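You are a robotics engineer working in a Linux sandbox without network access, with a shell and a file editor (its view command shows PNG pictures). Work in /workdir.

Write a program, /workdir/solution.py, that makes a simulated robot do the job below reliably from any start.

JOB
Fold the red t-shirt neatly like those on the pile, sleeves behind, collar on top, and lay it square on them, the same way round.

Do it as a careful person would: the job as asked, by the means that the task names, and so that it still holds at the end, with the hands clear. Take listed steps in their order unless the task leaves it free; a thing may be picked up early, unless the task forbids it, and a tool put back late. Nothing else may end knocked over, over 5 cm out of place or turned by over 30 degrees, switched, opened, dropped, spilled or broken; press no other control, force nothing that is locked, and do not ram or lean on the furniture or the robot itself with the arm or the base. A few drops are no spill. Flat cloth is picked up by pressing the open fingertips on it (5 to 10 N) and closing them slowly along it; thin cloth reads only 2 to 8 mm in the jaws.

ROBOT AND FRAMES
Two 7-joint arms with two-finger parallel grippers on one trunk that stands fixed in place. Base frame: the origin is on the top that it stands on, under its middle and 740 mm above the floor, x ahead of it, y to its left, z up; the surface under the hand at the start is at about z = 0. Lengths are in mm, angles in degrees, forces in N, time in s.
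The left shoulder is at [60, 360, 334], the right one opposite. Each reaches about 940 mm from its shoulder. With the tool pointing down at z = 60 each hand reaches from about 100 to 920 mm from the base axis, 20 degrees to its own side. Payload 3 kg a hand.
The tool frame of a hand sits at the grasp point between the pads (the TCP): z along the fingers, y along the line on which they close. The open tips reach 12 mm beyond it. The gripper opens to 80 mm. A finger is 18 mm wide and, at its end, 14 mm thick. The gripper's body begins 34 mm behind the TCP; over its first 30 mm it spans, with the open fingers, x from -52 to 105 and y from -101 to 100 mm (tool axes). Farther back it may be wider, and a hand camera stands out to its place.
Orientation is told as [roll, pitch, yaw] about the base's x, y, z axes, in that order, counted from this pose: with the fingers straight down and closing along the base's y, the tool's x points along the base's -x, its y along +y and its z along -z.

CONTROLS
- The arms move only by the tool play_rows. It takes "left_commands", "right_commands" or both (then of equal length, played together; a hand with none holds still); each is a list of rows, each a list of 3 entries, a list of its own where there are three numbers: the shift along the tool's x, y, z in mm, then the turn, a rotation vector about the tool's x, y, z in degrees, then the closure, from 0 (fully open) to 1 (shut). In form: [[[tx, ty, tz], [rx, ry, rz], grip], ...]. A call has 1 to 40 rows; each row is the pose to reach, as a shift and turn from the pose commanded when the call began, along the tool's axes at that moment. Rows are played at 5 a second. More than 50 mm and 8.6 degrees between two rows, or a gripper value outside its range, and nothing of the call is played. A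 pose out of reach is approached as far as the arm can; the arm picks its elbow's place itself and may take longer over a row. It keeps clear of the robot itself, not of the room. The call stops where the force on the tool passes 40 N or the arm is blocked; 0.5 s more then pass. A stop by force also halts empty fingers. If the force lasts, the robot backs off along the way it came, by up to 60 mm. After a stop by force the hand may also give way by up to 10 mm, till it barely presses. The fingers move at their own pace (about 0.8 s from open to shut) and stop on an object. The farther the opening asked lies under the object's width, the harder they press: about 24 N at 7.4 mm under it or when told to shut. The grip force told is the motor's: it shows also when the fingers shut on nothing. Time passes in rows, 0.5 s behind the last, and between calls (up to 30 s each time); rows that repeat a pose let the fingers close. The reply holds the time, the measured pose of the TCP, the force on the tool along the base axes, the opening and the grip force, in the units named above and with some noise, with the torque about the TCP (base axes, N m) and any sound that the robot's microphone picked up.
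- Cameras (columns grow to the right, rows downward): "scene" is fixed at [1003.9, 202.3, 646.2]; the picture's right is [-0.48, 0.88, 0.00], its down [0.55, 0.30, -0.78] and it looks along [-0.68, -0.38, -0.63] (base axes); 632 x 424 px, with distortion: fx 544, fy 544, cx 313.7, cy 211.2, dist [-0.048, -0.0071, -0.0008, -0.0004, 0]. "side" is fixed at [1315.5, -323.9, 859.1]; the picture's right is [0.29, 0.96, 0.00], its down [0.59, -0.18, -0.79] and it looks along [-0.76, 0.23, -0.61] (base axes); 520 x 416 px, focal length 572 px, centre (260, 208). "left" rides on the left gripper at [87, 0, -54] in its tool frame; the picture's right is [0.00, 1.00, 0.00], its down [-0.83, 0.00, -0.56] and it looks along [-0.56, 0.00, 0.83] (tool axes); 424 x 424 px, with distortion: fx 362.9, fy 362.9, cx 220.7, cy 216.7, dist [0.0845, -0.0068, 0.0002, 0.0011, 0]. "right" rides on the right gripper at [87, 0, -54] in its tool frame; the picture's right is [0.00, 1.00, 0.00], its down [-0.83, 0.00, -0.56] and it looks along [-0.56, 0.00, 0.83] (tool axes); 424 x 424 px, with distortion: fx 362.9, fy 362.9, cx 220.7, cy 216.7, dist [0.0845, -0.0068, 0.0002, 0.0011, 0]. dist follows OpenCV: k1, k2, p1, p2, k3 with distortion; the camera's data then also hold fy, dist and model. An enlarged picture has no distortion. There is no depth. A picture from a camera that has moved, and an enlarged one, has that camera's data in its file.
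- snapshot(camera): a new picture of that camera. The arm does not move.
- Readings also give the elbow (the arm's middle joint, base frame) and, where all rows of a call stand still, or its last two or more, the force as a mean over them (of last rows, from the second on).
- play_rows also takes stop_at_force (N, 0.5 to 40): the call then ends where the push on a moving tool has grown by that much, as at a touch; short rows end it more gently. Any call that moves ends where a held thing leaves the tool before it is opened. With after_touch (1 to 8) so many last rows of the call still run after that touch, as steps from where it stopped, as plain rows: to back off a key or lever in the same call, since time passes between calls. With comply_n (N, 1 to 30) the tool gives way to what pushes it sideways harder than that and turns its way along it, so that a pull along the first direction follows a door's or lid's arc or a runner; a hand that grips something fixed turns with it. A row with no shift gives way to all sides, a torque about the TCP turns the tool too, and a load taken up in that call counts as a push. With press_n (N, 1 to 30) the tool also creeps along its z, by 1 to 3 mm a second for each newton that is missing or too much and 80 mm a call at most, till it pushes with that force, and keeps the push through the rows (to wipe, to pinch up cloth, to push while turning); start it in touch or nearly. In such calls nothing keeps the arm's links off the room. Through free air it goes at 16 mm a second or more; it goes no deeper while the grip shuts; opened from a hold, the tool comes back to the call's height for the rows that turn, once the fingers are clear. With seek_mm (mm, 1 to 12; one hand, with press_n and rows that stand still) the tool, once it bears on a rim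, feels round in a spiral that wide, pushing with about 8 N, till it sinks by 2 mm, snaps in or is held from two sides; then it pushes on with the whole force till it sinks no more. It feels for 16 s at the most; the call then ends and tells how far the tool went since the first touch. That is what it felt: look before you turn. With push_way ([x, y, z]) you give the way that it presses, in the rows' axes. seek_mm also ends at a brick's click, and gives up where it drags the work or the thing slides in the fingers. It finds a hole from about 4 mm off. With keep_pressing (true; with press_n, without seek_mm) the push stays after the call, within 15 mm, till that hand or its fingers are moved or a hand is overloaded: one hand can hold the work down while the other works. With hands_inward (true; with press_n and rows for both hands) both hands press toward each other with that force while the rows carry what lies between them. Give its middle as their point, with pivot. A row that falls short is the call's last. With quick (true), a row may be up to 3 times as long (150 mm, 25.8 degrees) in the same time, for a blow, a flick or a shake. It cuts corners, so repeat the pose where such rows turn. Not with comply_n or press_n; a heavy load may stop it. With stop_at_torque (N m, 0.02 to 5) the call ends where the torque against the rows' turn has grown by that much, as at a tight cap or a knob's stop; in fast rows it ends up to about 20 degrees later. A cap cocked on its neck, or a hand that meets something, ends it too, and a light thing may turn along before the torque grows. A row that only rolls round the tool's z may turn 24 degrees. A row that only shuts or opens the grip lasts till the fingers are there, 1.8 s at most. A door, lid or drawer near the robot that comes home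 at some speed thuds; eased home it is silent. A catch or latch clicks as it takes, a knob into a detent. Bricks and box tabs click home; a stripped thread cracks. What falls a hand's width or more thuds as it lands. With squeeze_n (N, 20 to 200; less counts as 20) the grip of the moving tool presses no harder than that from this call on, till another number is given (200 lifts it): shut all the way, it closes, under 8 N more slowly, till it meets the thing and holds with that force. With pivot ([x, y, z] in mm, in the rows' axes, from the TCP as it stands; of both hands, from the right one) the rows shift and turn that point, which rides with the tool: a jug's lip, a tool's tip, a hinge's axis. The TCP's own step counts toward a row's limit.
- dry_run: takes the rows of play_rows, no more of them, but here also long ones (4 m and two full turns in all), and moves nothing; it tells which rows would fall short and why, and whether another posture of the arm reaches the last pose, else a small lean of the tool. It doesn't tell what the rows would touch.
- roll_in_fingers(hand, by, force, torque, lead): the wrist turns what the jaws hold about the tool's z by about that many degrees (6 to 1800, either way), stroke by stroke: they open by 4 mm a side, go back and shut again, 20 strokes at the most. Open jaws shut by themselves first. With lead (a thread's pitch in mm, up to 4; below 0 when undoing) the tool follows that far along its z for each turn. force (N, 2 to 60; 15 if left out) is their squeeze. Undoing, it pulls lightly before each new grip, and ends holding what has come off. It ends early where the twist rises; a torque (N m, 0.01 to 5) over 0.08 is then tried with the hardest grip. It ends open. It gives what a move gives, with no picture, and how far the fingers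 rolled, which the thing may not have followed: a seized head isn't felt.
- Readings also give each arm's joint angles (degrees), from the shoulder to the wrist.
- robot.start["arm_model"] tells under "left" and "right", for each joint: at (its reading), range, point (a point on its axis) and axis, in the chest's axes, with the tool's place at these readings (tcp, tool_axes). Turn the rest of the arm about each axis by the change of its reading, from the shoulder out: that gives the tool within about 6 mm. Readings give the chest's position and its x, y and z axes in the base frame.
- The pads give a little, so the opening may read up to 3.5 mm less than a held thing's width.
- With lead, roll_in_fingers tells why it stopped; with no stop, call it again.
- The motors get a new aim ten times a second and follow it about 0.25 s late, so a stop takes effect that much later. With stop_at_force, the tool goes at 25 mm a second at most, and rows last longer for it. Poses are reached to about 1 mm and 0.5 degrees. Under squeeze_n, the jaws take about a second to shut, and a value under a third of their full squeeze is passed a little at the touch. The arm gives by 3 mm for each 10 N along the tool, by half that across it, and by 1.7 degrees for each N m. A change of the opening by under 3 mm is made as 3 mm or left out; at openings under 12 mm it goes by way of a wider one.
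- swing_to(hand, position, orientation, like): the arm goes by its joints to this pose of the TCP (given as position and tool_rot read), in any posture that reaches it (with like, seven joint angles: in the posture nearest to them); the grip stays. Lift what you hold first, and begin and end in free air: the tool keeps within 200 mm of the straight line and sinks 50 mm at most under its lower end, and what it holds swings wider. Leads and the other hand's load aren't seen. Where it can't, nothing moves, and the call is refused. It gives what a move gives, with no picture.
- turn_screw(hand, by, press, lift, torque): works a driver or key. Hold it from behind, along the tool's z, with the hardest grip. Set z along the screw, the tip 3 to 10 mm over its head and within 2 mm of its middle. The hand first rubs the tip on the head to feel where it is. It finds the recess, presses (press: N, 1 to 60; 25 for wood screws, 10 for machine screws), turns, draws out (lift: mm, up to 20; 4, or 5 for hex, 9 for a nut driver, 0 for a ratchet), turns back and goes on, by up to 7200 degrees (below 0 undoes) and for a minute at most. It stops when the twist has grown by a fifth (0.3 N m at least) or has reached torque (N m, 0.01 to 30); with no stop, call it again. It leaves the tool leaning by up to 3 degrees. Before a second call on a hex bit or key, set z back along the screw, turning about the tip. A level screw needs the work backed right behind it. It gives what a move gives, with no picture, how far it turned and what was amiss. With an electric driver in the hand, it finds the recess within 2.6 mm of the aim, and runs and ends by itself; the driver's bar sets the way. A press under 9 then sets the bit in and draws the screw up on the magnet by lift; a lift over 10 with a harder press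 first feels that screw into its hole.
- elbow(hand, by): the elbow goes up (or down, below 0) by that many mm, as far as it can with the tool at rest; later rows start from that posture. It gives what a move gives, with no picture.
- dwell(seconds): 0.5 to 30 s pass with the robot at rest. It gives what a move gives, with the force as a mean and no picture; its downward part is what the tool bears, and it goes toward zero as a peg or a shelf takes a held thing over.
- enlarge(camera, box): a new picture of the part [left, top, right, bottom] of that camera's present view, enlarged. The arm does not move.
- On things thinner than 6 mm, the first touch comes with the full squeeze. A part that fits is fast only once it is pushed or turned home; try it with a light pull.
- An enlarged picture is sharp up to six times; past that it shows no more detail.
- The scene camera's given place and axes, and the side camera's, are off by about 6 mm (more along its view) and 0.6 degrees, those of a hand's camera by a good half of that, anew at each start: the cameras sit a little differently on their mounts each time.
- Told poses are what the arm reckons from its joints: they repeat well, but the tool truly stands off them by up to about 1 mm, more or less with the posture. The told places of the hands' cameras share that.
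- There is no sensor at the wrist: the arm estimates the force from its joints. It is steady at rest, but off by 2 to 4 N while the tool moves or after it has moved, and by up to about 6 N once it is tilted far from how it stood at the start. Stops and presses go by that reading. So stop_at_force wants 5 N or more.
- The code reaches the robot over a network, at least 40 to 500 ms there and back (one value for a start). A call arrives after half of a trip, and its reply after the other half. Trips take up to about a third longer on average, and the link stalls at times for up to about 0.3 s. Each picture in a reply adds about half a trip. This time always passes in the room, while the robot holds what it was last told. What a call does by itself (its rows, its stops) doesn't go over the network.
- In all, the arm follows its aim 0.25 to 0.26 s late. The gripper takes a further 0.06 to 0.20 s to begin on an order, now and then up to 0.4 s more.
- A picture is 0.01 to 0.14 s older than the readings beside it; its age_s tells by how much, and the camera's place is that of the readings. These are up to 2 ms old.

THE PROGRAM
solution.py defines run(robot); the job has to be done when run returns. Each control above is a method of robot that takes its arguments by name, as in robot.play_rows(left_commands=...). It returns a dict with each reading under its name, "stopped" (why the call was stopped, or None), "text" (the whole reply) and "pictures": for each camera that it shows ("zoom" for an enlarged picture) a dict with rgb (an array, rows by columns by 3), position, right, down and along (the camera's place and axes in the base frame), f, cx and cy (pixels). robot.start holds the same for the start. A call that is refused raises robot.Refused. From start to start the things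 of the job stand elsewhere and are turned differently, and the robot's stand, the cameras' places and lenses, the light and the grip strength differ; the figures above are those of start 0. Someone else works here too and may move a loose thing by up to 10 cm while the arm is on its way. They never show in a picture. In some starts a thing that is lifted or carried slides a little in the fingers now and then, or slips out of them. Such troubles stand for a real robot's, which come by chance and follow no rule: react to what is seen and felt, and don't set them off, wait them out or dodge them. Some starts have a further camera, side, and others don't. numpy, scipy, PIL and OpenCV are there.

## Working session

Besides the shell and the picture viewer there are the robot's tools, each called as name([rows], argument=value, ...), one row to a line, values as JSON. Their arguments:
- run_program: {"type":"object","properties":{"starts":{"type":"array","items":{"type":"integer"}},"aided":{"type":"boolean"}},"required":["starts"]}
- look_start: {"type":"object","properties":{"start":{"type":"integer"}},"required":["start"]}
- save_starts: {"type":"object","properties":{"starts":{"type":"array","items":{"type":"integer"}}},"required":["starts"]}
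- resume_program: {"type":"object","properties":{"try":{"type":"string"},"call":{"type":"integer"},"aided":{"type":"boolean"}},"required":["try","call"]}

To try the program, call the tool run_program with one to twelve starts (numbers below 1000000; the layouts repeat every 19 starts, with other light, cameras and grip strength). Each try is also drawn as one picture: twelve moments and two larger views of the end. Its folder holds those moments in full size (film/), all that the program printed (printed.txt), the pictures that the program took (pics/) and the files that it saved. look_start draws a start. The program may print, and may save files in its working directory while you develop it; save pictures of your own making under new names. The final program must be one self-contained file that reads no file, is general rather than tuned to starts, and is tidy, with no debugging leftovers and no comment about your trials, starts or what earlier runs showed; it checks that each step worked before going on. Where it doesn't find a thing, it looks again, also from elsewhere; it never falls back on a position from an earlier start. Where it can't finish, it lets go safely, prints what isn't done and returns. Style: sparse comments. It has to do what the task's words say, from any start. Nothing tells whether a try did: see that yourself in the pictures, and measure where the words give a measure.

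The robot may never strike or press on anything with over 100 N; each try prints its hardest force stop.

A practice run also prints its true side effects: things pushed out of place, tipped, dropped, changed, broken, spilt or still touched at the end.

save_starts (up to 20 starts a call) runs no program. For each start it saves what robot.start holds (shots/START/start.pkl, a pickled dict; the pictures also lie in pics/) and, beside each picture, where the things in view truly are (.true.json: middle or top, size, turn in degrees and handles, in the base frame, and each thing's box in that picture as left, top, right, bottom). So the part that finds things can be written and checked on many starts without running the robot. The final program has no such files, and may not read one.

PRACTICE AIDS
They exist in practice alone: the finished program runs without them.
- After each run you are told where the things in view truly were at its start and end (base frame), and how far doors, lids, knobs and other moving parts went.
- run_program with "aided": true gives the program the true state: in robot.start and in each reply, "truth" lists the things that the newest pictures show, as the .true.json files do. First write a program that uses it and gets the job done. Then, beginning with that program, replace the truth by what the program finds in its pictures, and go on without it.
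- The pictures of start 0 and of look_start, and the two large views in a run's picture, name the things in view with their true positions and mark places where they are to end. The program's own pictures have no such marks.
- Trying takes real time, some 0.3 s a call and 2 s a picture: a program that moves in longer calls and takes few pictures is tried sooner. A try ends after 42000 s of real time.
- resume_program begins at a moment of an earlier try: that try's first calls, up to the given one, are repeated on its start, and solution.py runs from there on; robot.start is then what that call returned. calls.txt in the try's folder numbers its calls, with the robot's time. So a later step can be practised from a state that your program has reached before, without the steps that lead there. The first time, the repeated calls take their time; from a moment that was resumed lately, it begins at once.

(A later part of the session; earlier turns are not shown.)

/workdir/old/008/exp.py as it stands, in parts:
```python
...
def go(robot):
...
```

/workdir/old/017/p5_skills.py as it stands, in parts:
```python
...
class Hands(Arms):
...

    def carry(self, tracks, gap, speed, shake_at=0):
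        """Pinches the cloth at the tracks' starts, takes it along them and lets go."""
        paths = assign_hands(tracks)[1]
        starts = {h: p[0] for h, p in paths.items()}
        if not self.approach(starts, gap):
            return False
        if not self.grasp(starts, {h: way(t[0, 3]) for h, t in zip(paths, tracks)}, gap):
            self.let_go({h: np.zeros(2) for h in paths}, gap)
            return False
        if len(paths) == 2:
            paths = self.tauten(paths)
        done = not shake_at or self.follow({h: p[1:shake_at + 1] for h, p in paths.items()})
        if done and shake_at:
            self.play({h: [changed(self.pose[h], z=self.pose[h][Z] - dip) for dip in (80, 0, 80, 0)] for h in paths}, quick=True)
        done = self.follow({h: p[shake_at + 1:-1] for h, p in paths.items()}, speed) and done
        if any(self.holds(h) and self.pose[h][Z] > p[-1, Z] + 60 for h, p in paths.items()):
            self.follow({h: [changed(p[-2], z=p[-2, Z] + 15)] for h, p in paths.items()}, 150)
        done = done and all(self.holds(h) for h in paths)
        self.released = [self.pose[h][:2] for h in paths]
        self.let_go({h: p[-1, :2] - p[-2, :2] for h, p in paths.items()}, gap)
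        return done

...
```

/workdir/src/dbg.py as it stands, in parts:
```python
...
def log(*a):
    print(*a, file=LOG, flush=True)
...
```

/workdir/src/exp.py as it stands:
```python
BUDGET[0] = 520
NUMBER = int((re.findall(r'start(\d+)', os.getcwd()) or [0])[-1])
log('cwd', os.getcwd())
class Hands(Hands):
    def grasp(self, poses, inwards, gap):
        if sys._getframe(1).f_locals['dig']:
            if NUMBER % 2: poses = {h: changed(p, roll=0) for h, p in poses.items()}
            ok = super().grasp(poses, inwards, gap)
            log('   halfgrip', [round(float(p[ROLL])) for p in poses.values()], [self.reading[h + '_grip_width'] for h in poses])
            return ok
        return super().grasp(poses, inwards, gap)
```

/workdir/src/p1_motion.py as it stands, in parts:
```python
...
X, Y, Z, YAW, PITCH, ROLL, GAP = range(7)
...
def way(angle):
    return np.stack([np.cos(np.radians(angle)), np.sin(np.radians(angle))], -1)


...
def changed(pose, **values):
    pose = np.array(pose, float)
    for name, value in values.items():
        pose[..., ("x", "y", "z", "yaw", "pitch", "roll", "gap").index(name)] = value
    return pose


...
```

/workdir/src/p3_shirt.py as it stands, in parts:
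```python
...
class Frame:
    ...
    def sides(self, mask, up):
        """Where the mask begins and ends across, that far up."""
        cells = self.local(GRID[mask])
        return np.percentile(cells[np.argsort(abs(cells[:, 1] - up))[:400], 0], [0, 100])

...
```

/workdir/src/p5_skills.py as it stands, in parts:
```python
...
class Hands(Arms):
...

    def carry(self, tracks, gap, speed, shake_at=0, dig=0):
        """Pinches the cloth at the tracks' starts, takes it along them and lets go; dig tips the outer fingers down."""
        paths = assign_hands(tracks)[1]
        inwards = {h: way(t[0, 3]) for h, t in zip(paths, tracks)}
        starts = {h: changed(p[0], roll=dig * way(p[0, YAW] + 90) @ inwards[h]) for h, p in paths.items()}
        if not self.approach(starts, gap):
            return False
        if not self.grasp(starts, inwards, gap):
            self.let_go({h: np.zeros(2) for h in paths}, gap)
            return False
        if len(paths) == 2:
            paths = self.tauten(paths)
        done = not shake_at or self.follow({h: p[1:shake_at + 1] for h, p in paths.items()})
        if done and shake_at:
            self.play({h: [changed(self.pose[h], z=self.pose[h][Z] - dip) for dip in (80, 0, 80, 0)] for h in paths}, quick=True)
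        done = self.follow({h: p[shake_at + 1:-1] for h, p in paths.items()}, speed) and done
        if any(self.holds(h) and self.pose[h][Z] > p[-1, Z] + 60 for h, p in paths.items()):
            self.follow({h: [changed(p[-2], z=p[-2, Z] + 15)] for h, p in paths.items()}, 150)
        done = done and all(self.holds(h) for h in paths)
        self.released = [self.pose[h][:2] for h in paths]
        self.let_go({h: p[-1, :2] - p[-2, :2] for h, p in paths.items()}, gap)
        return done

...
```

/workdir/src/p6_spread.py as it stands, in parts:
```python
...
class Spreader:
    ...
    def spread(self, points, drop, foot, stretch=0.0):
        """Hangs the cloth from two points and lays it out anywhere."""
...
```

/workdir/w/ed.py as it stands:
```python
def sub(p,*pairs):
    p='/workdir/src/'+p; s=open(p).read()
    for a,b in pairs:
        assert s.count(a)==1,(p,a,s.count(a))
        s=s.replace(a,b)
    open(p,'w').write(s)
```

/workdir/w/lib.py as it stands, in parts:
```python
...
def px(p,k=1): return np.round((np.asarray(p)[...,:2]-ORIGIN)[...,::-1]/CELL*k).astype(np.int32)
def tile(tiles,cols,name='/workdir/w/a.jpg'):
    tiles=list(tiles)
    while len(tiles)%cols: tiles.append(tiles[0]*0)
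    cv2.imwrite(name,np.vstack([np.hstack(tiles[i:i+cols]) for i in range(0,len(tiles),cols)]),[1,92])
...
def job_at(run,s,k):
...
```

```bash
cd /workdir; cat w/ed.py; cat w/lib.py; cat w/t44.py; cat w/t46.py; cat old/exp_dry.py; diff old/017/p7_job.py src/p7_job.py | head -120
```

```text
def sub(p,*pairs):
    p='/workdir/src/'+p; s=open(p).read()
    for a,b in pairs:
        assert s.count(a)==1,(p,a,s.count(a))
        s=s.replace(a,b)
    open(p,'w').write(s)
import glob,json,sys,re,pickle
exec(''.join(open(f).read() for f in sorted(glob.glob('/workdir/src/p[0-9]*.py'))))
def loadpic(f):
    p=json.load(open(f[:-4]+'.json'))
    p={k:(np.array(v) if isinstance(v,list) else v) for k,v in p.items()}
    p['rgb']=cv2.imread(f)[:,:,::-1].copy()
    return p
def px(p,k=1): return np.round((np.asarray(p)[...,:2]-ORIGIN)[...,::-1]/CELL*k).astype(np.int32)
def tile(tiles,cols,name='/workdir/w/a.jpg'):
    tiles=list(tiles)
    while len(tiles)%cols: tiles.append(tiles[0]*0)
    cv2.imwrite(name,np.vstack([np.hstack(tiles[i:i+cols]) for i in range(0,len(tiles),cols)]),[1,92])
def crop(im,c,half,size):
    x,y=px(c); h=int(half/CELL)
    im=cv2.copyMakeBorder(im,h,h,h,h,0)
    return cv2.resize(im[y:y+2*h,x:x+2*h],(size,size),interpolation=cv2.INTER_AREA if size<2*h else cv2.INTER_CUBIC)
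def look(run,s,k): return pickle.load(open(f'/workdir/runs/{run}_start{s}/o{k:02d}.pkl','rb'))
def ortho(pics,g,z=4.0):
    g=np.dstack([g,np.full(g.shape[:2],z)]); im=None
    for p in pics:
        uv=np.nan_to_num(project(p,g),nan=-9).astype(np.float32)-.5
        r=cv2.remap(np.ascontiguousarray(p['rgb']),uv[...,0],uv[...,1],cv2.INTER_CUBIC)
        ok=(uv>1).all(-1)&(uv[...,0]<p['rgb'].shape[1]-2)&(uv[...,1]<p['rgb'].shape[0]-2)
        if im is None: im=r
        else: im[ok]=r[ok]
    return im[:,:,::-1].copy()
def job_at(run,s,k):
    o=look(run,s,k)
    class Rb: start=pickle.load(open(f'/workdir/shots/{int(s)%19}/start.pkl','rb'))
    j=Job(Rb); v=View(o['pic'],o['level'])
    j.eyes.free=np.unpackbits(o['free'])[:GRID.shape[0]*GRID.shape[1]].reshape(GRID.shape[:2])>0; j.eyes.known[:]=True
    j.eyes.places=o.get('places',{}); j.eyes.map_table(v); j.hands.released=o['released']
    j.sp=Spreader(j.eyes,j.hands); j.sp.history=o['history']; j.size=np.array([188.,227])
    b=[t for t in (o['all'] or []) if 'blue t' in t['name']]
    F=Frame(b[0]['centre'][:2],b[0]['yaw']+90) if b else Frame(j.eyes.places['pile'],90+45*(int(s)%19 in(2,10,18)))
    j.eyes.pile=Packet((abs(F.local(GRID))<[90,108]).all(-1),F.angle)
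    return j,v,o
exec(open('/workdir/w/lib.py').read())
import os
F='/workdir/w/hemset.pkl'; S=pickle.load(open(F,'rb')) if os.path.exists(F) else {}
for f in sorted(glob.glob('/workdir/runs/0*/v*.jpg')):
    m=re.search(r'runs/(\d+)_start(\d+)/v(\d+)_(hang|ends|corners|shoulders|hem|left|right)',f)
    if not m or int(m[1])<6 or (key:=f'{m[1]}/{m[2]}:{int(m[3])}') in S: continue
    try: o=look(m[1],m[2],int(m[3]))
    except Exception: continue
    if not o.get('truth'): continue
    v=View(o['pic'],o.get('level',4)); fits=fit_pattern(v.shirt)
    S[key]=dict(mask=np.packbits(v.shirt),H=np.array(o['truth']['own_corners'])[:2],move=m[4],hem=hem_corners(v.shirt,fits),sh=shoulder_points(v.shirt,fits),score=fits[0].score,history=o.get('history'),released=o.get('released'))
pickle.dump(S,open(F,'wb')); print(len(S))
import pickle,numpy as np
R,K=pickle.load(open('/workdir/w/hemf.pkl','rb')); K=np.array(K)
err,span,out,inn,depth,al,fmax,fmin,w80,w160,w300,skew=R.T; y=err<55
def show(n,m,v=0):
    print(n,'true',(m&y).sum(),'false',(m&~y).sum())
    if v:
        for r,k in zip(R[m&~y],K[m&~y]): print('   ',*r,k)
base=(span>205)&(span<330)&(out>-23)&(inn<20)&(al<432)&(fmax<=35)
show('base',base)
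for s in (30,40,60,90):
  for d in (335,355,370): show(f'skew{s} d{d}',base&(skew<s)&(al>d))
for w in (250,260,270): show(f'w80>{w}',base&(skew<40)&(w80+span>w)&(w80+span<320)&(al>355))
show('x',base&(skew<40)&(w80+span>245)&(w80+span<320)&(w160+span<325)&(al>355),1)
def commands(start, rows):
    out = {}
    for h in rows:
        poses, frame = np.asarray(rows[h]), axes(start[h])
        shifts = (poses[:, :3] - start[h][:3]) @ frame
        turns = Rotation.from_matrix(frame.T @ axes(poses)).as_rotvec(degrees=True)
        out[h + "_commands"] = [list(row) for row in zip(shifts.tolist(), turns.tolist(), np.clip(1 - poses[:, GAP] / 80, 0, 1).tolist())]
    return out
def release_exp(robot):
    hands = Hands(Spy(robot))
    def shots(tag):
        for c in HANDS: cv2.imwrite(f'r_{tag}_{c}.jpg', robot.snapshot(camera=c)['pictures'][c]['rgb'][:, :, ::-1])
        p = robot.snapshot(camera='scene')['pictures']['scene']
        u, v = project(p, [520, -230, 90]); H, W = p['rgb'].shape[:2]; h = 130
        u, v = np.clip(u, h, W - h), np.clip(v, h, H - h)
        cv2.imwrite(f'r_{tag}_zoom.jpg', robot.enlarge(camera='scene', box=ri([u - h, v - h, u + h, v + h]))['pictures']['zoom']['rgb'][:, :, ::-1])
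    hands.let_go({h: 35 * way(-66) for h in HANDS}, 30); shots('a')
    hands.follow({h: [changed(p, z=150)] for h, p in hands.pose.items()}); shots('b')
    hands.play({h: [changed(p, gap=80)] for h, p in hands.pose.items()}); shots('c')
def run(robot):
    if robot.start['clock'] > 5: return release_exp(robot)
    hands = Hands(robot); hands.travel({})
    rng = np.random.default_rng(); U = rng.uniform
    out = open('dry.jsonl', 'a'); t0 = time.time(); n = 0
    while time.time() - t0 < 900 and n < 1500:
        n += 1
        if rng.random() < 0.6: mid, ang = np.array([335, -85]) + U(-45, 45, 2), U(-62, -15)
        else: mid, ang = np.array([U(350, 470), U(-90, 70)]), U(-70, 70)
        far = rng.random() < 0.5; ang += 180 * (not far)
        F = Frame(Frame(mid, ang).place([0, -218]), ang); half = U(72, 80)
        tracks = [fold_track(F, (x, 385), (x * 1.04, 22), 30, 33, brush=25) for x in (-half, half)]
        share = np.r_[0, (1 - np.cos(np.linspace(0, np.pi, 9)[1:])) / 2, 1]
        rows, par, plain = {}, {}, rng.random() < 0.5
        ends = [rng.normal(-5, 4) + np.array([1, -1]) * U(-12, 12) for _ in range(2)]
        for i, (h, t) in enumerate(zip(HANDS, tracks[::1 if far else -1])):
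            par[h] = [ends[0][i], ends[1][i], *(U(-14, 14, 2) * (not plain)), U(-10, 10) * (not plain)]
            p0, p1, y0, y1, r1 = par[h]
            yaw = wrap(ang, 180) - 90 * SIDE[h]
            P = np.c_[t[:, :3], yaw + y0 + share * (y1 - y0), p0 + share * (p1 - p0), share * r1, share * 0]
            hover = changed(P[0], z=100, gap=30)
            rows[h] = np.vstack([sweep(h, hands.pose[h], hover, 8), changed(P[0], z=55, gap=30), changed(P[0], z=17, gap=30), P[1:-1], changed(P[-1], gap=30), changed(P[-1], z=110, gap=30)])
        try:
            r = robot.dry_run(**commands(hands.pose, rows)); text = r['text']
            if n == 1: log({k: v for k, v in r.items() if k != 'pictures'})
        except robot.Refused as e:
            text = 'REFUSED ' + str(e)
        out.write(json.dumps({'mid': mid.tolist(), 'ang': ang, 'half': half, 'par': par, 'text': text, 't': time.time() - t0, 'rows': {h: np.round(p, 1).tolist() for h, p in rows.items()}}) + '\n'); out.flush()
12c12
<         if area(view.chest()) > 1000:
---
>         if area(view.chest()) > 800:
61,62c61,62
<         crease = top - self.size[1] - 6
<         high, low = strip.sides(mask, top - 50), strip.sides(mask, 40)
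---
>         crease = top - self.size[1] - 10
>         high, low = strip.sides(mask, top - 40), strip.sides(mask, 40)
65c65
<             x = high.mean() + side * max(68, np.ptp(high) / 2 - 17)
---
>             x = high.mean() + side * max(70, np.ptp(high) / 2 - 11)
74,75c74,75
<         if (abs(packet.size - self.size).max() > 18 or packet.fullness < 0.855 or packet.bulge() > 11 or not packet.shows_collar()
<                 or area(chest) < 1000 or abs(packet.local(middle_of(chest))[0]) > 20):
---
>         if (abs(packet.size - self.size - 2).max() > 19 or packet.fullness < 0.855 or packet.bulge() > 11 or not packet.shows_collar()
>                 or area(chest) < 600 or abs(packet.local(middle_of(chest))[0]) > 20):
82c82
<             if self.hands.carry(self.half_tracks(strip, gap), gap, 150):
---
>             if self.hands.carry(self.half_tracks(strip, gap), gap, 150, dig=4):
119,121c119,124
<         """Nudges the shirt on the pile till their edges agree."""
<         pile = self.eyes.pile
<         for tolerance in (10, 12, 14, 16):
---
>         """Smooths the shirt on the pile and nudges it till their edges agree."""
>         pile, z = self.eyes.pile, PILE_TOP + TOUCH + 2
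>         packet = self.measure(pile.angle, 480, PILE_TOP + 12)[1]
>         if length(packet.middle - pile.middle) < 40 and packet.size[0] < self.size[0] + 11:
>             self.hands.smooth(waypoint(packet.place([[0, 75], [0, 150]]), z, packet.angle + 90))
>         for tolerance in (18, 19, 20, 22):
124c127
<             middle = pile.middle + 3 * pile.up + pile.overhang(View(view.picture, PILE_TOP - 8).pile_rim)
---
>             middle = pile.middle + 2 * pile.up + pile.overhang(View(view.picture, PILE_TOP - 8).pile_rim)
126c129,130
<             if length(shift) < tolerance and abs(turn) < 0.4 * tolerance:
---
>             border = Frame(middle, pile.angle).local(outline(packet.mask)[0])
>             if abs([-border.min(0), border.max(0)] - self.size / 2).max() < tolerance and abs(turn) < 8:
130d133
<             z = PILE_TOP + TOUCH + 2
```

```bash
cd /workdir; cat > /tmp/e1.py <<'EOF'
exec(open('/workdir/w/ed.py').read())
sub('p7_job.py',
 ("crease = top - self.size[1] - 10","crease = top - self.size[1] - 7"),
 ("strip.sides(mask, top - 40)","strip.sides(mask, top - 50)"),
 ("max(70, np.ptp(high) / 2 - 11)","max(68, np.ptp(high) / 2 - 17)"),
 (", gap, 150, dig=4)",", gap, 150)"))
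sub('p5_skills.py',
 ("speed, shake_at=0, dig=0):","speed, shake_at=0):"),
 ("takes it along them and lets go; dig tips the outer fingers down.","takes it along them and lets go."),
 ("starts = {h: changed(p[0], roll=dig * way(p[0, YAW] + 90) @ inwards[h]) for h, p in paths.items()}","starts = {h: p[0] for h, p in paths.items()}"))
EOF
python /tmp/e1.py; echo 'BUDGET[0] = 600' > src/exp.py; cat w/t45.py; cat w/lays.py; cat w/seq.py; cat w/t24.py; python w/brief.py 025
```

```text
exec(open('/workdir/w/lib.py').read())
S=pickle.load(open('/workdir/w/hemset.pkl','rb')); R=[]; K=[]
def err(p,H): return min(length(p-H[:,:2]).max(),length(p[::-1]-H[:,:2]).max())
print('old hem found',sum(d['hem'] is not None for d in S.values()),'true',sum(d['hem'] is not None and err(d['hem'],d['H'])<45 for d in S.values()))
for key,d in S.items():
    if d['hem'] is not None: continue
    mask=np.unpackbits(d['mask'])[:540000].reshape(600,900)>0
    corners,full=tips(mask); border=outline(mask)[0]
    for i,j in itertools.combinations(range(len(corners)),2):
        span=length(corners[i]-corners[j])
        if not 170<span<345: continue
        l,r=facing_out(corners[[i,j]],mask); E=Frame((l+r)/2,heading(r-l)-90); b=E.local(border)
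        low,high=np.array([E.ends(mask,x) for x in np.linspace(-.4,.4,9)*span]).T
        w=np.array([E.sides(mask,u) for u in (80,160,300)])
        if b[:,1].min()>-60 and high.max()>330:
            R.append([err(corners[[i,j]],d['H']),span,b[:,1].min(),low.max(),high.max(),b[:,1].max(),100*max(full[i],full[j]),100*min(full[i],full[j]),*(np.ptp(w,axis=1)-span),abs(w.mean(1)[1])]); K.append(key+' '+str((d['history'] or ['-'])[-1])[:4])
R=np.array(R).round().astype(int); pickle.dump((R,K),open('/workdir/w/hemf.pkl','wb'))
print('err span out in depth all fmax fmin w80 w160 w300 skew'); 
for r,k in zip(R,K):
    if r[0]<50: print(*r,k)
print(len(R))
exec(open('/workdir/w/lib.py').read())
import ast
R=[]
for run in sys.argv[1:]:
  for d in sorted(glob.glob(f'/workdir/runs/{run}_*')):
    s=d.split('start')[-1]; cur=None
    for l in open(d+'/log.txt'):
        if l.startswith('== look'): k=int(l.split()[2])
        if 'carry failed' in l: cur=None
        if l.startswith('>> carry'):
            if cur:
                j,v,o=job_at(run,s,k); f=fit_pattern(v.shirt)[0]; m=v.shirt
                ends=f.local([cur[1][h][1][:2] for h in 'lr'])
                border = f.local(outline(m)[0]); beyond = np.array([-cv2.pointPolygonTest(PATTERN.astype(np.float32), p, True) for p in border.tolist()]); body = abs(EDGE[:, 0]) < 135
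                why=[n for n,ok in (('side',f.shows([158,125],95)>.8),('shoulder',f.shows([95,415],50)>.6),('hemcov',f.cover[body].min()>-34),('topcov',f.cover[body&(EDGE[:,1]>200)].min()>-20),('beyond',beyond[abs(border[:,1]-300)>100].max()<16),('width',min(np.ptp(f.sides(m,u)) for u in(50,120,190))>298),('cuff',abs(f.sides(m,340)).min()>178),('UP',not v.face_up())) if not ok]
                R.append((cur[0],f'{run}/{s}:{k}',round(f.score,2),*ends.mean(0).round().astype(int).tolist(),'turn',round(wrap(heading(ends[1]-ends[0]),180)),'span',round(length(ends[1]-ends[0])),'room',round(folding_room(f[None],True)[0]),*why,'->',l.split()[2][:4]))
            cur=(l.split()[2],ast.literal_eval(l[l.index('{'):])) if l.split()[2] in('hem','shoulders') else None
for r in sorted(R): print(r[0][:3],*r[1:])
import cv2,glob,sys,numpy as np
T=[]; run=sys.argv[1]
for a in sys.argv[2:]:
    if '/' in a: run,a=a.split('/')
    s,*r=a.split(':'); lo,hi=map(int,r[0].split('-')) if r else (7,99)
    for f in sorted(glob.glob(f'/workdir/runs/{run}_start{s}/v*.jpg')):
        t=f.split('/')[-1][1:-4]
        if any(x in t for x in ('survey','pile','shirt')) or not lo<=int(t.split('_')[0])<=hi: continue
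        im=cv2.resize(cv2.imread(f),(220,220),interpolation=cv2.INTER_AREA); cv2.putText(im,f'{s}:{t}',(3,14),0,.5,(255,255,255),1); T.append(im)
while len(T)%8: T.append(T[0]*0)
cv2.imwrite('/workdir/w/a.jpg',np.vstack([np.hstack(T[i:i+8]) for i in range(0,len(T),8)]))
exec(open('/workdir/w/lib.py').read())
import time
T=[]
for a in sys.argv[2:]:
    run=sys.argv[1]
    if '/' in a: run,a=a.split('/')
    s,k=map(int,a.split(':'))
    j,v,o=job_at(run,s,k); fits=fit_pattern(v.shirt); t=time.time(); L=[]
    orig=j.sp.lay_flat
    def lf(name,points,stretch,flip,down,short):
        p=orig(name,points,stretch,flip,down,short); L.append(f"{name[:1]}{'F'*int(flip)}{'ud'[int(down)]}{short}{'+' if p else '-'}"); return p
    j.sp.lay_flat=lf
    name,(tr,mid)=next(m for m in j.sp.moves(v,fits) if m[1])
    m,paths=assign_hands(tr)
    print(a,'flat',lies_flat(v.shirt,fits[0]),'up',v.face_up(),round(wrap(fits[0].angle)),round(fits[0].score,2),' '.join(L),name,round(m),{h[0]:p[[0,-2],:5].round().astype(int).tolist() for h,p in paths.items()},round(time.time()-t))
    im=np.ascontiguousarray(v.rgb[:,:,::-1]); im[(j.eyes.clearance<0)]//=2; im[(j.eyes.clearance>0)&~v.seen]=60
    for q in tr: cv2.polylines(im,[px(q)],False,(255,255,255),1); cv2.circle(im,tuple(map(int,px(q[0]))),5,(255,255,255),2); cv2.circle(im,tuple(map(int,px(q[-2]))),5,(0,255,0),2)
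    im=im[50:500,150:700].copy(); cv2.putText(im,a+name,(5,20),0,.7,(255,255,255),2); T.append(cv2.resize(im,None,fx=.8,fy=.8))
tile(T,4)
57: 5hang 6hang 7shou 8shou 10shou 12corn(52N) 13shou 15shou 17hem 19fold 21fold 23halv 25slide 27stac DONE
58: 5hang 6hang 7ends 8corn(51N) 9corn 10hem(71N) 12fold 13fold 14halv(r)(r)(r) [lded shirt is not neat] 16hang 17shou 18corn 19shou(53N) 20hem 21fold 22fold(50N)(51N) 23halv(r)X 24halv(r)X 25halv [lded shirt is not neat]
62: 5hang 6hang 7ends 9hem 11fold 12fold 13halv 15slide 17stac DONE
64: 5hang 6hang 7shou(49N) 9hem 11shou 13hem(48N) 15fold 16fold 17halv [lded shirt is not neat] 19hang 20hang 21shou 23corn 24shou 26fold 27fold 28halv(r) 30slide 32stac DONE
65: 5hang 6hang 7ends(56N) 9shou 11shou 13hem(48N) 15fold 16fold 17halv 19slide 21stac DONE
66: 5hang 6hang 7ends(48N) 8shou(56N) 9shou 10shou 11corn 12hem(r)(r)(r) 14fold 15fold 16halv [lded shirt is not neat] 18hang 19hang 20ends(55N)
67: 5hang 6hang 7ends 8shou 10hem(54N) 12fold(56N) 13fold(49N) 14halv [lded shirt is not neat] 16hang 17hang 18ends(r) 19corn(r)(r) 20shou 22shou
74: 5hang 6hang 7shou 9corn 10shou 12hem 14fold 15fold 16halv 18slide 20stac DONE
75: 5hang 6hang 7hang 8ends(52N) 10corn 11corn(r)(r)(r) 12shou(r) 13corn(r)(r)(r)(r)(r)(r)X 14corn(r)(r) 15shou 17shou 19corn 20hem(47N)
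78: 5hang 6hang 7hang(r)(r)(r)(r)(r)(r)X 8hang 9ends 10corn(r) 11hem 13fold(52N) 14fold(56N) 15halv [lded shirt is not neat] 17hang 18hang 19hang 20ends(50N) 21shou
86: 5hang 6hang 7shou(r)(r)(r)(r)X 8corn 9shou(55N)(r)(r)(r)(r)(r)X 11shou(61N) 13left(54N) 15shou 16corn 17shou 18left(r)X
89: 5hang 6hang 7ends 9corn 10shou 11hem 12fold 13fold 15slide 16halv 18slide [lded shirt is not neat] 20hang 21hang 22ends 23shou 25fold 27fold 28halv 30slide 32stac DONE
```

```bash
cd /workdir; python w/seq.py 025 57:5-19 66:5-14 75:5-22 86:5-20 74:5-14
```

```text
(no output)
```

View /workdir/w/a.jpg

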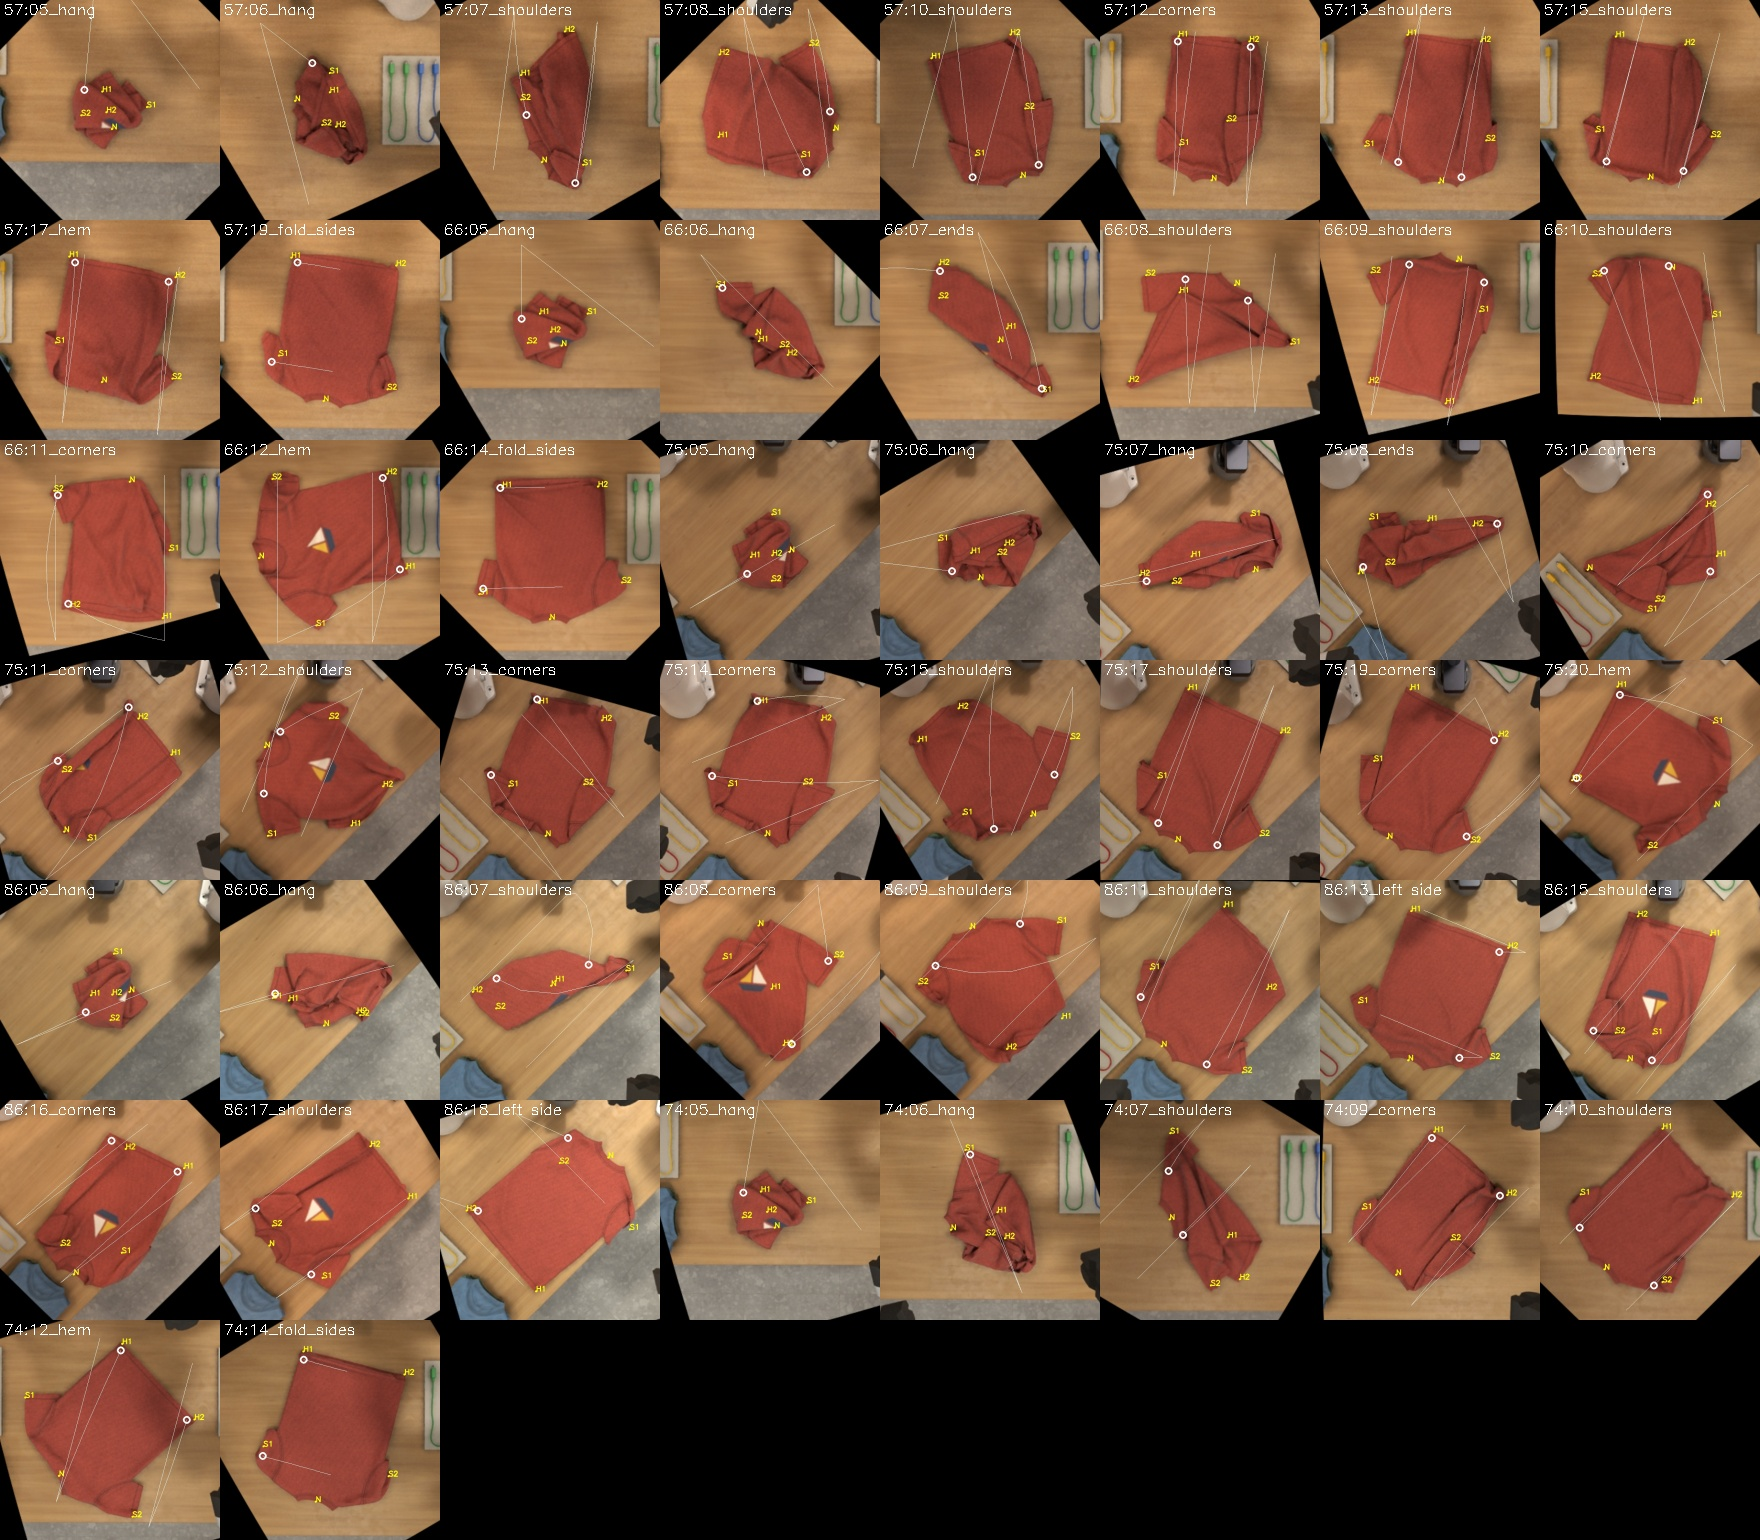

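```bash
cd /workdir; cat > w/t47.py <<'EOF'
import glob,re,sys
for run in sys.argv[1:]:
  for d in sorted(glob.glob(f'/workdir/runs/{run}_*')):
    L=open(d+'/log.txt').read().split('\n'); strip=None
    for i,l in enumerate(L):
        if l.startswith('   strip'): strip=l
        if l.startswith('== look'): k=l.split()[2]
        if l.startswith('>> carry halve'):
            j=i+1; tr=0
            while j<len(L) and not L[j].startswith('   measured'): tr+= '!!' in L[j]; j+=1
            if j>=len(L): continue
            m=re.match(r'\s+strip (\[.*?\]) (-?\d+) (\[.*?\])',strip)
            bad=any('UNTIDY' in x for x in L[j:j+3])
            print('near' if abs(int(m[2]))>90 else 'far ',f"{run}/{d.split('start')[-1]}:{k}",m[1],m[2],m[3],'margin',l.split()[3],'trouble',tr,'->',re.sub(r'\[\[.*','',L[j]).split(']',1)[1],'BAD'*bad)
EOF
python w/t47.py 016 017 025 | sort
```

```text
far  016/24:14 [420, 37] 15 [165, 438] margin 8 trouble 0 ->  -166 [166, 227] 0.917 bulge 1 True 2888.0  BAD
far  016/24:28 [417, 29] 14 [177, 437] margin 8 trouble 3 ->  -165 [176, 213] 0.877 bulge 2 True 2924.0  
far  016/26:17 [451, -69] -14 [174, 447] margin 19 trouble 0 ->  166 [175, 229] 0.899 bulge 3 True 3228.0  
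far  016/28:20 [456, -77] -16 [177, 428] margin 18 trouble 1 ->  163 [181, 421] 0.887 bulge 7 True 0.0  
far  016/28:21 [449, -73] -17 [181, 421] margin 19 trouble 0 ->  165 [180, 219] 0.889 bulge 8 True 2648.0  
far  016/36:19 [426, -51] -27 [175, 430] margin 13 trouble 0 ->  149 [185, 230] 0.908 bulge 3 True 3044.0  
far  017/31:14 [429, -18] -70 [182, 428] margin 12 trouble 2 ->  110 [190, 419] 0.912 bulge 3 False 0.0  
far  017/31:15 [427, -9] -70 [190, 419] margin 12 trouble 0 ->  112 [190, 227] 0.92 bulge 3 True 3036.0  
far  017/33:13 [451, -17] -8 [204, 445] margin 21 trouble 0 ->  171 [210, 232] 0.889 bulge 4 True 2852.0  BAD
far  017/33:22 [454, -19] -8 [198, 439] margin 19 trouble 0 ->  168 [207, 231] 0.918 bulge 2 True 3124.0  BAD
far  017/35:17 [442, -3] 15 [188, 441] margin 17 trouble 0 ->  -166 [192, 226] 0.919 bulge 2 True 2788.0  
far  017/38:24 [437, -62] -17 [185, 436] margin 16 trouble 0 ->  162 [187, 218] 0.9 bulge 3 True 2616.0  
far  017/41:22 [383, 20] -1 [199, 427] margin 13 trouble 3 ->  -179 [201, 238] 0.901 bulge 5 True 2984.0  
far  017/44:15 [406, -22] -41 [189, 436] margin 22 trouble 0 ->  141 [205, 206] 0.871 bulge 18 False 1320.0  BAD
far  025/57:23 [457, -32] -7 [199, 432] margin 19 trouble 0 ->  174 [199, 236] 0.891 bulge 7 True 2744.0  
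far  025/58:14 [451, 17] 3 [188, 434] margin 16 trouble 3 ->  -179 [209, 221] 0.851 bulge 14 True 2660.0  BAD
far  025/62:13 [383, 15] -55 [180, 441] margin 9 trouble 0 ->  126 [194, 218] 0.887 bulge 5 True 3308.0  
far  025/64:17 [436, -41] -8 [191, 436] margin 18 trouble 0 ->  171 [201, 224] 0.828 bulge 10 True 2832.0  BAD
far  025/64:28 [462, -49] -10 [188, 431] margin 20 trouble 1 ->  170 [191, 235] 0.899 bulge 2 True 2876.0  
far  025/65:17 [439, -40] -9 [183, 436] margin 20 trouble 0 ->  174 [184, 232] 0.909 bulge 3 True 2876.0  
far  025/66:16 [445, -54] -5 [204, 440] margin 20 trouble 0 ->  -179 [213, 228] 0.856 bulge 5 False 2512.0  BAD
far  025/67:14 [346, -100] -41 [175, 430] margin 1 trouble 0 ->  141 [187, 231] 0.864 bulge 11 True 2984.0  BAD
far  025/74:16 [393, -29] -16 [184, 438] margin 10 trouble 0 ->  165 [187, 234] 0.88 bulge 2 True 3164.0  
far  025/78:15 [350, -61] -46 [205, 431] margin -8 trouble 0 ->  132 [213, 237] 0.846 bulge 15 True 2728.0  BAD
far  025/89:28 [419, -96] -26 [190, 436] margin 18 trouble 0 ->  157 [194, 235] 0.879 bulge 8 True 3048.0  
near 016/20:13 [450, 42] -162 [180, 432] margin 26 trouble 2 ->  19 [189, 217] 0.921 bulge 3 True 2856.0  
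near 016/25:17 [403, -76] 165 [177, 440] margin 15 trouble 2 ->  -15 [176, 422] 0.898 bulge 4 True 0.0  
near 016/25:18 [409, -79] 165 [176, 422] margin 20 trouble 2 ->  -15 [178, 428] 0.894 bulge 4 True 0.0  
near 016/25:19 [410, -78] 165 [178, 428] margin 21 trouble 3 ->  -15 [178, 427] 0.895 bulge 4 True 0.0  BAD
near 016/27:11 [443, -48] 165 [178, 426] margin 21 trouble 0 ->  -17 [182, 214] 0.882 bulge 6 True 3052.0  
near 016/29:16 [335, -91] 135 [208, 440] margin 18 trouble 0 ->  -39 [213, 229] 0.873 bulge 14 True 2932.0  BAD
near 016/32:14 [410, -52] 164 [177, 438] margin 17 trouble 0 ->  -15 [186, 226] 0.902 bulge 2 True 2740.0  
near 016/37:12 [348, -72] 134 [183, 434] margin 17 trouble 1 ->  -46 [186, 431] 0.848 bulge 5 False 0.0  
near 016/37:13 [348, -74] 134 [186, 431] margin 16 trouble 11 ->  -35 [185, 228] 0.856 bulge 3 True 1304.0  
near 016/40:19 [355, -71] 134 [187, 438] margin 17 trouble 0 ->  -47 [188, 228] 0.897 bulge 3 True 2764.0  
near 017/30:12 [440, -8] -140 [186, 437] margin 12 trouble 4 ->  39 [186, 424] 0.893 bulge 6 False 0.0  
near 017/30:13 [442, -3] -141 [186, 424] margin 11 trouble 8 ->  39 [189, 215] 0.867 bulge 4 True 2908.0  
near 017/30:23 [454, -23] -122 [188, 429] margin 17 trouble 2 ->  63 [217, 243] 0.783 bulge 11 True 1600.0  BAD
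near 017/34:12 [390, -53] 121 [178, 435] margin 14 trouble 9 ->  -60 [177, 430] 0.914 bulge 3 False 0.0  
near 017/34:13 [389, -51] 120 [177, 430] margin 14 trouble 0 ->  -58 [184, 217] 0.883 bulge 5 True 2476.0  
near 017/38:13 [433, -20] 115 [182, 432] margin 18 trouble 0 ->  -60 [225, 206] 0.815 bulge 22 True 1868.0  BAD
near 017/42:14 [442, -7] -138 [194, 437] margin 14 trouble 0 ->  41 [190, 222] 0.918 bulge 2 True 2024.0  
near 017/48:14 [334, -83] 129 [181, 427] margin 6 trouble 2 ->  -51 [181, 429] 0.931 bulge 4 False 0.0  
near 017/48:15 [333, -84] 129 [181, 429] margin 6 trouble 8 ->  -51 [188, 215] 0.891 bulge 4 False 1140.0  BAD
near 017/56:21 [336, -64] 128 [184, 435] margin 4 trouble 5 ->  -53 [189, 428] 0.908 bulge 5 False 0.0  
near 017/56:22 [339, -68] 127 [189, 428] margin 6 trouble 11 ->  -49 [210, 222] 0.843 bulge 9 True 2220.0  BAD
near 017/59:15 [335, -73] 129 [181, 434] margin 9 trouble 8 ->  -53 [199, 217] 0.872 bulge 8 False 692.0  BAD
near 025/58:23 [427, 38] -173 [202, 441] margin 3 trouble 2 ->  7 [199, 437] 0.924 bulge 4 False 0.0  
near 025/58:24 [426, 38] -173 [199, 437] margin 4 trouble 2 ->  7 [199, 436] 0.926 bulge 4 False 0.0  
near 025/58:25 [427, 38] -173 [199, 436] margin 5 trouble 0 ->  9 [219, 205] 0.838 bulge 19 True 2808.0  BAD
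near 025/89:16 [419, -31] 180 [205, 431] margin 9 trouble 0 ->  3 [209, 237] 0.898 bulge 2 True 2840.0  
```

```bash
cd /workdir
cat > w/t48.py <<'EOF'
exec(open('/workdir/w/lib.py').read())
T=[]
for a in sys.argv[2:]:
    s,k=map(int,a.split(':'))
    j,v,o=job_at(sys.argv[1],s,k)
    im=np.ascontiguousarray(v.rgb[:,:,::-1]); im[(j.eyes.clearance<0)]//=2; im[(j.eyes.clearance>0)&~v.seen]=90
    for x in range(-100,900,100): cv2.polylines(im,[px([[x,-900],[x,900]])],False,(200,200,200) if x else (0,255,255),1)
    for y in range(-600,700,100): cv2.polylines(im,[px([[-200,y],[900,y]])],False,(200,200,200) if y else (0,255,255),1)
    im=im[0:480,130:750].copy(); cv2.putText(im,a,(5,20),0,.7,(255,255,255),2); T.append(im)
tile(T,3)
EOF
python w/t48.py 025 75:20 86:18 67:12 78:13 66:12 58:21
```

```text
(no output)
```

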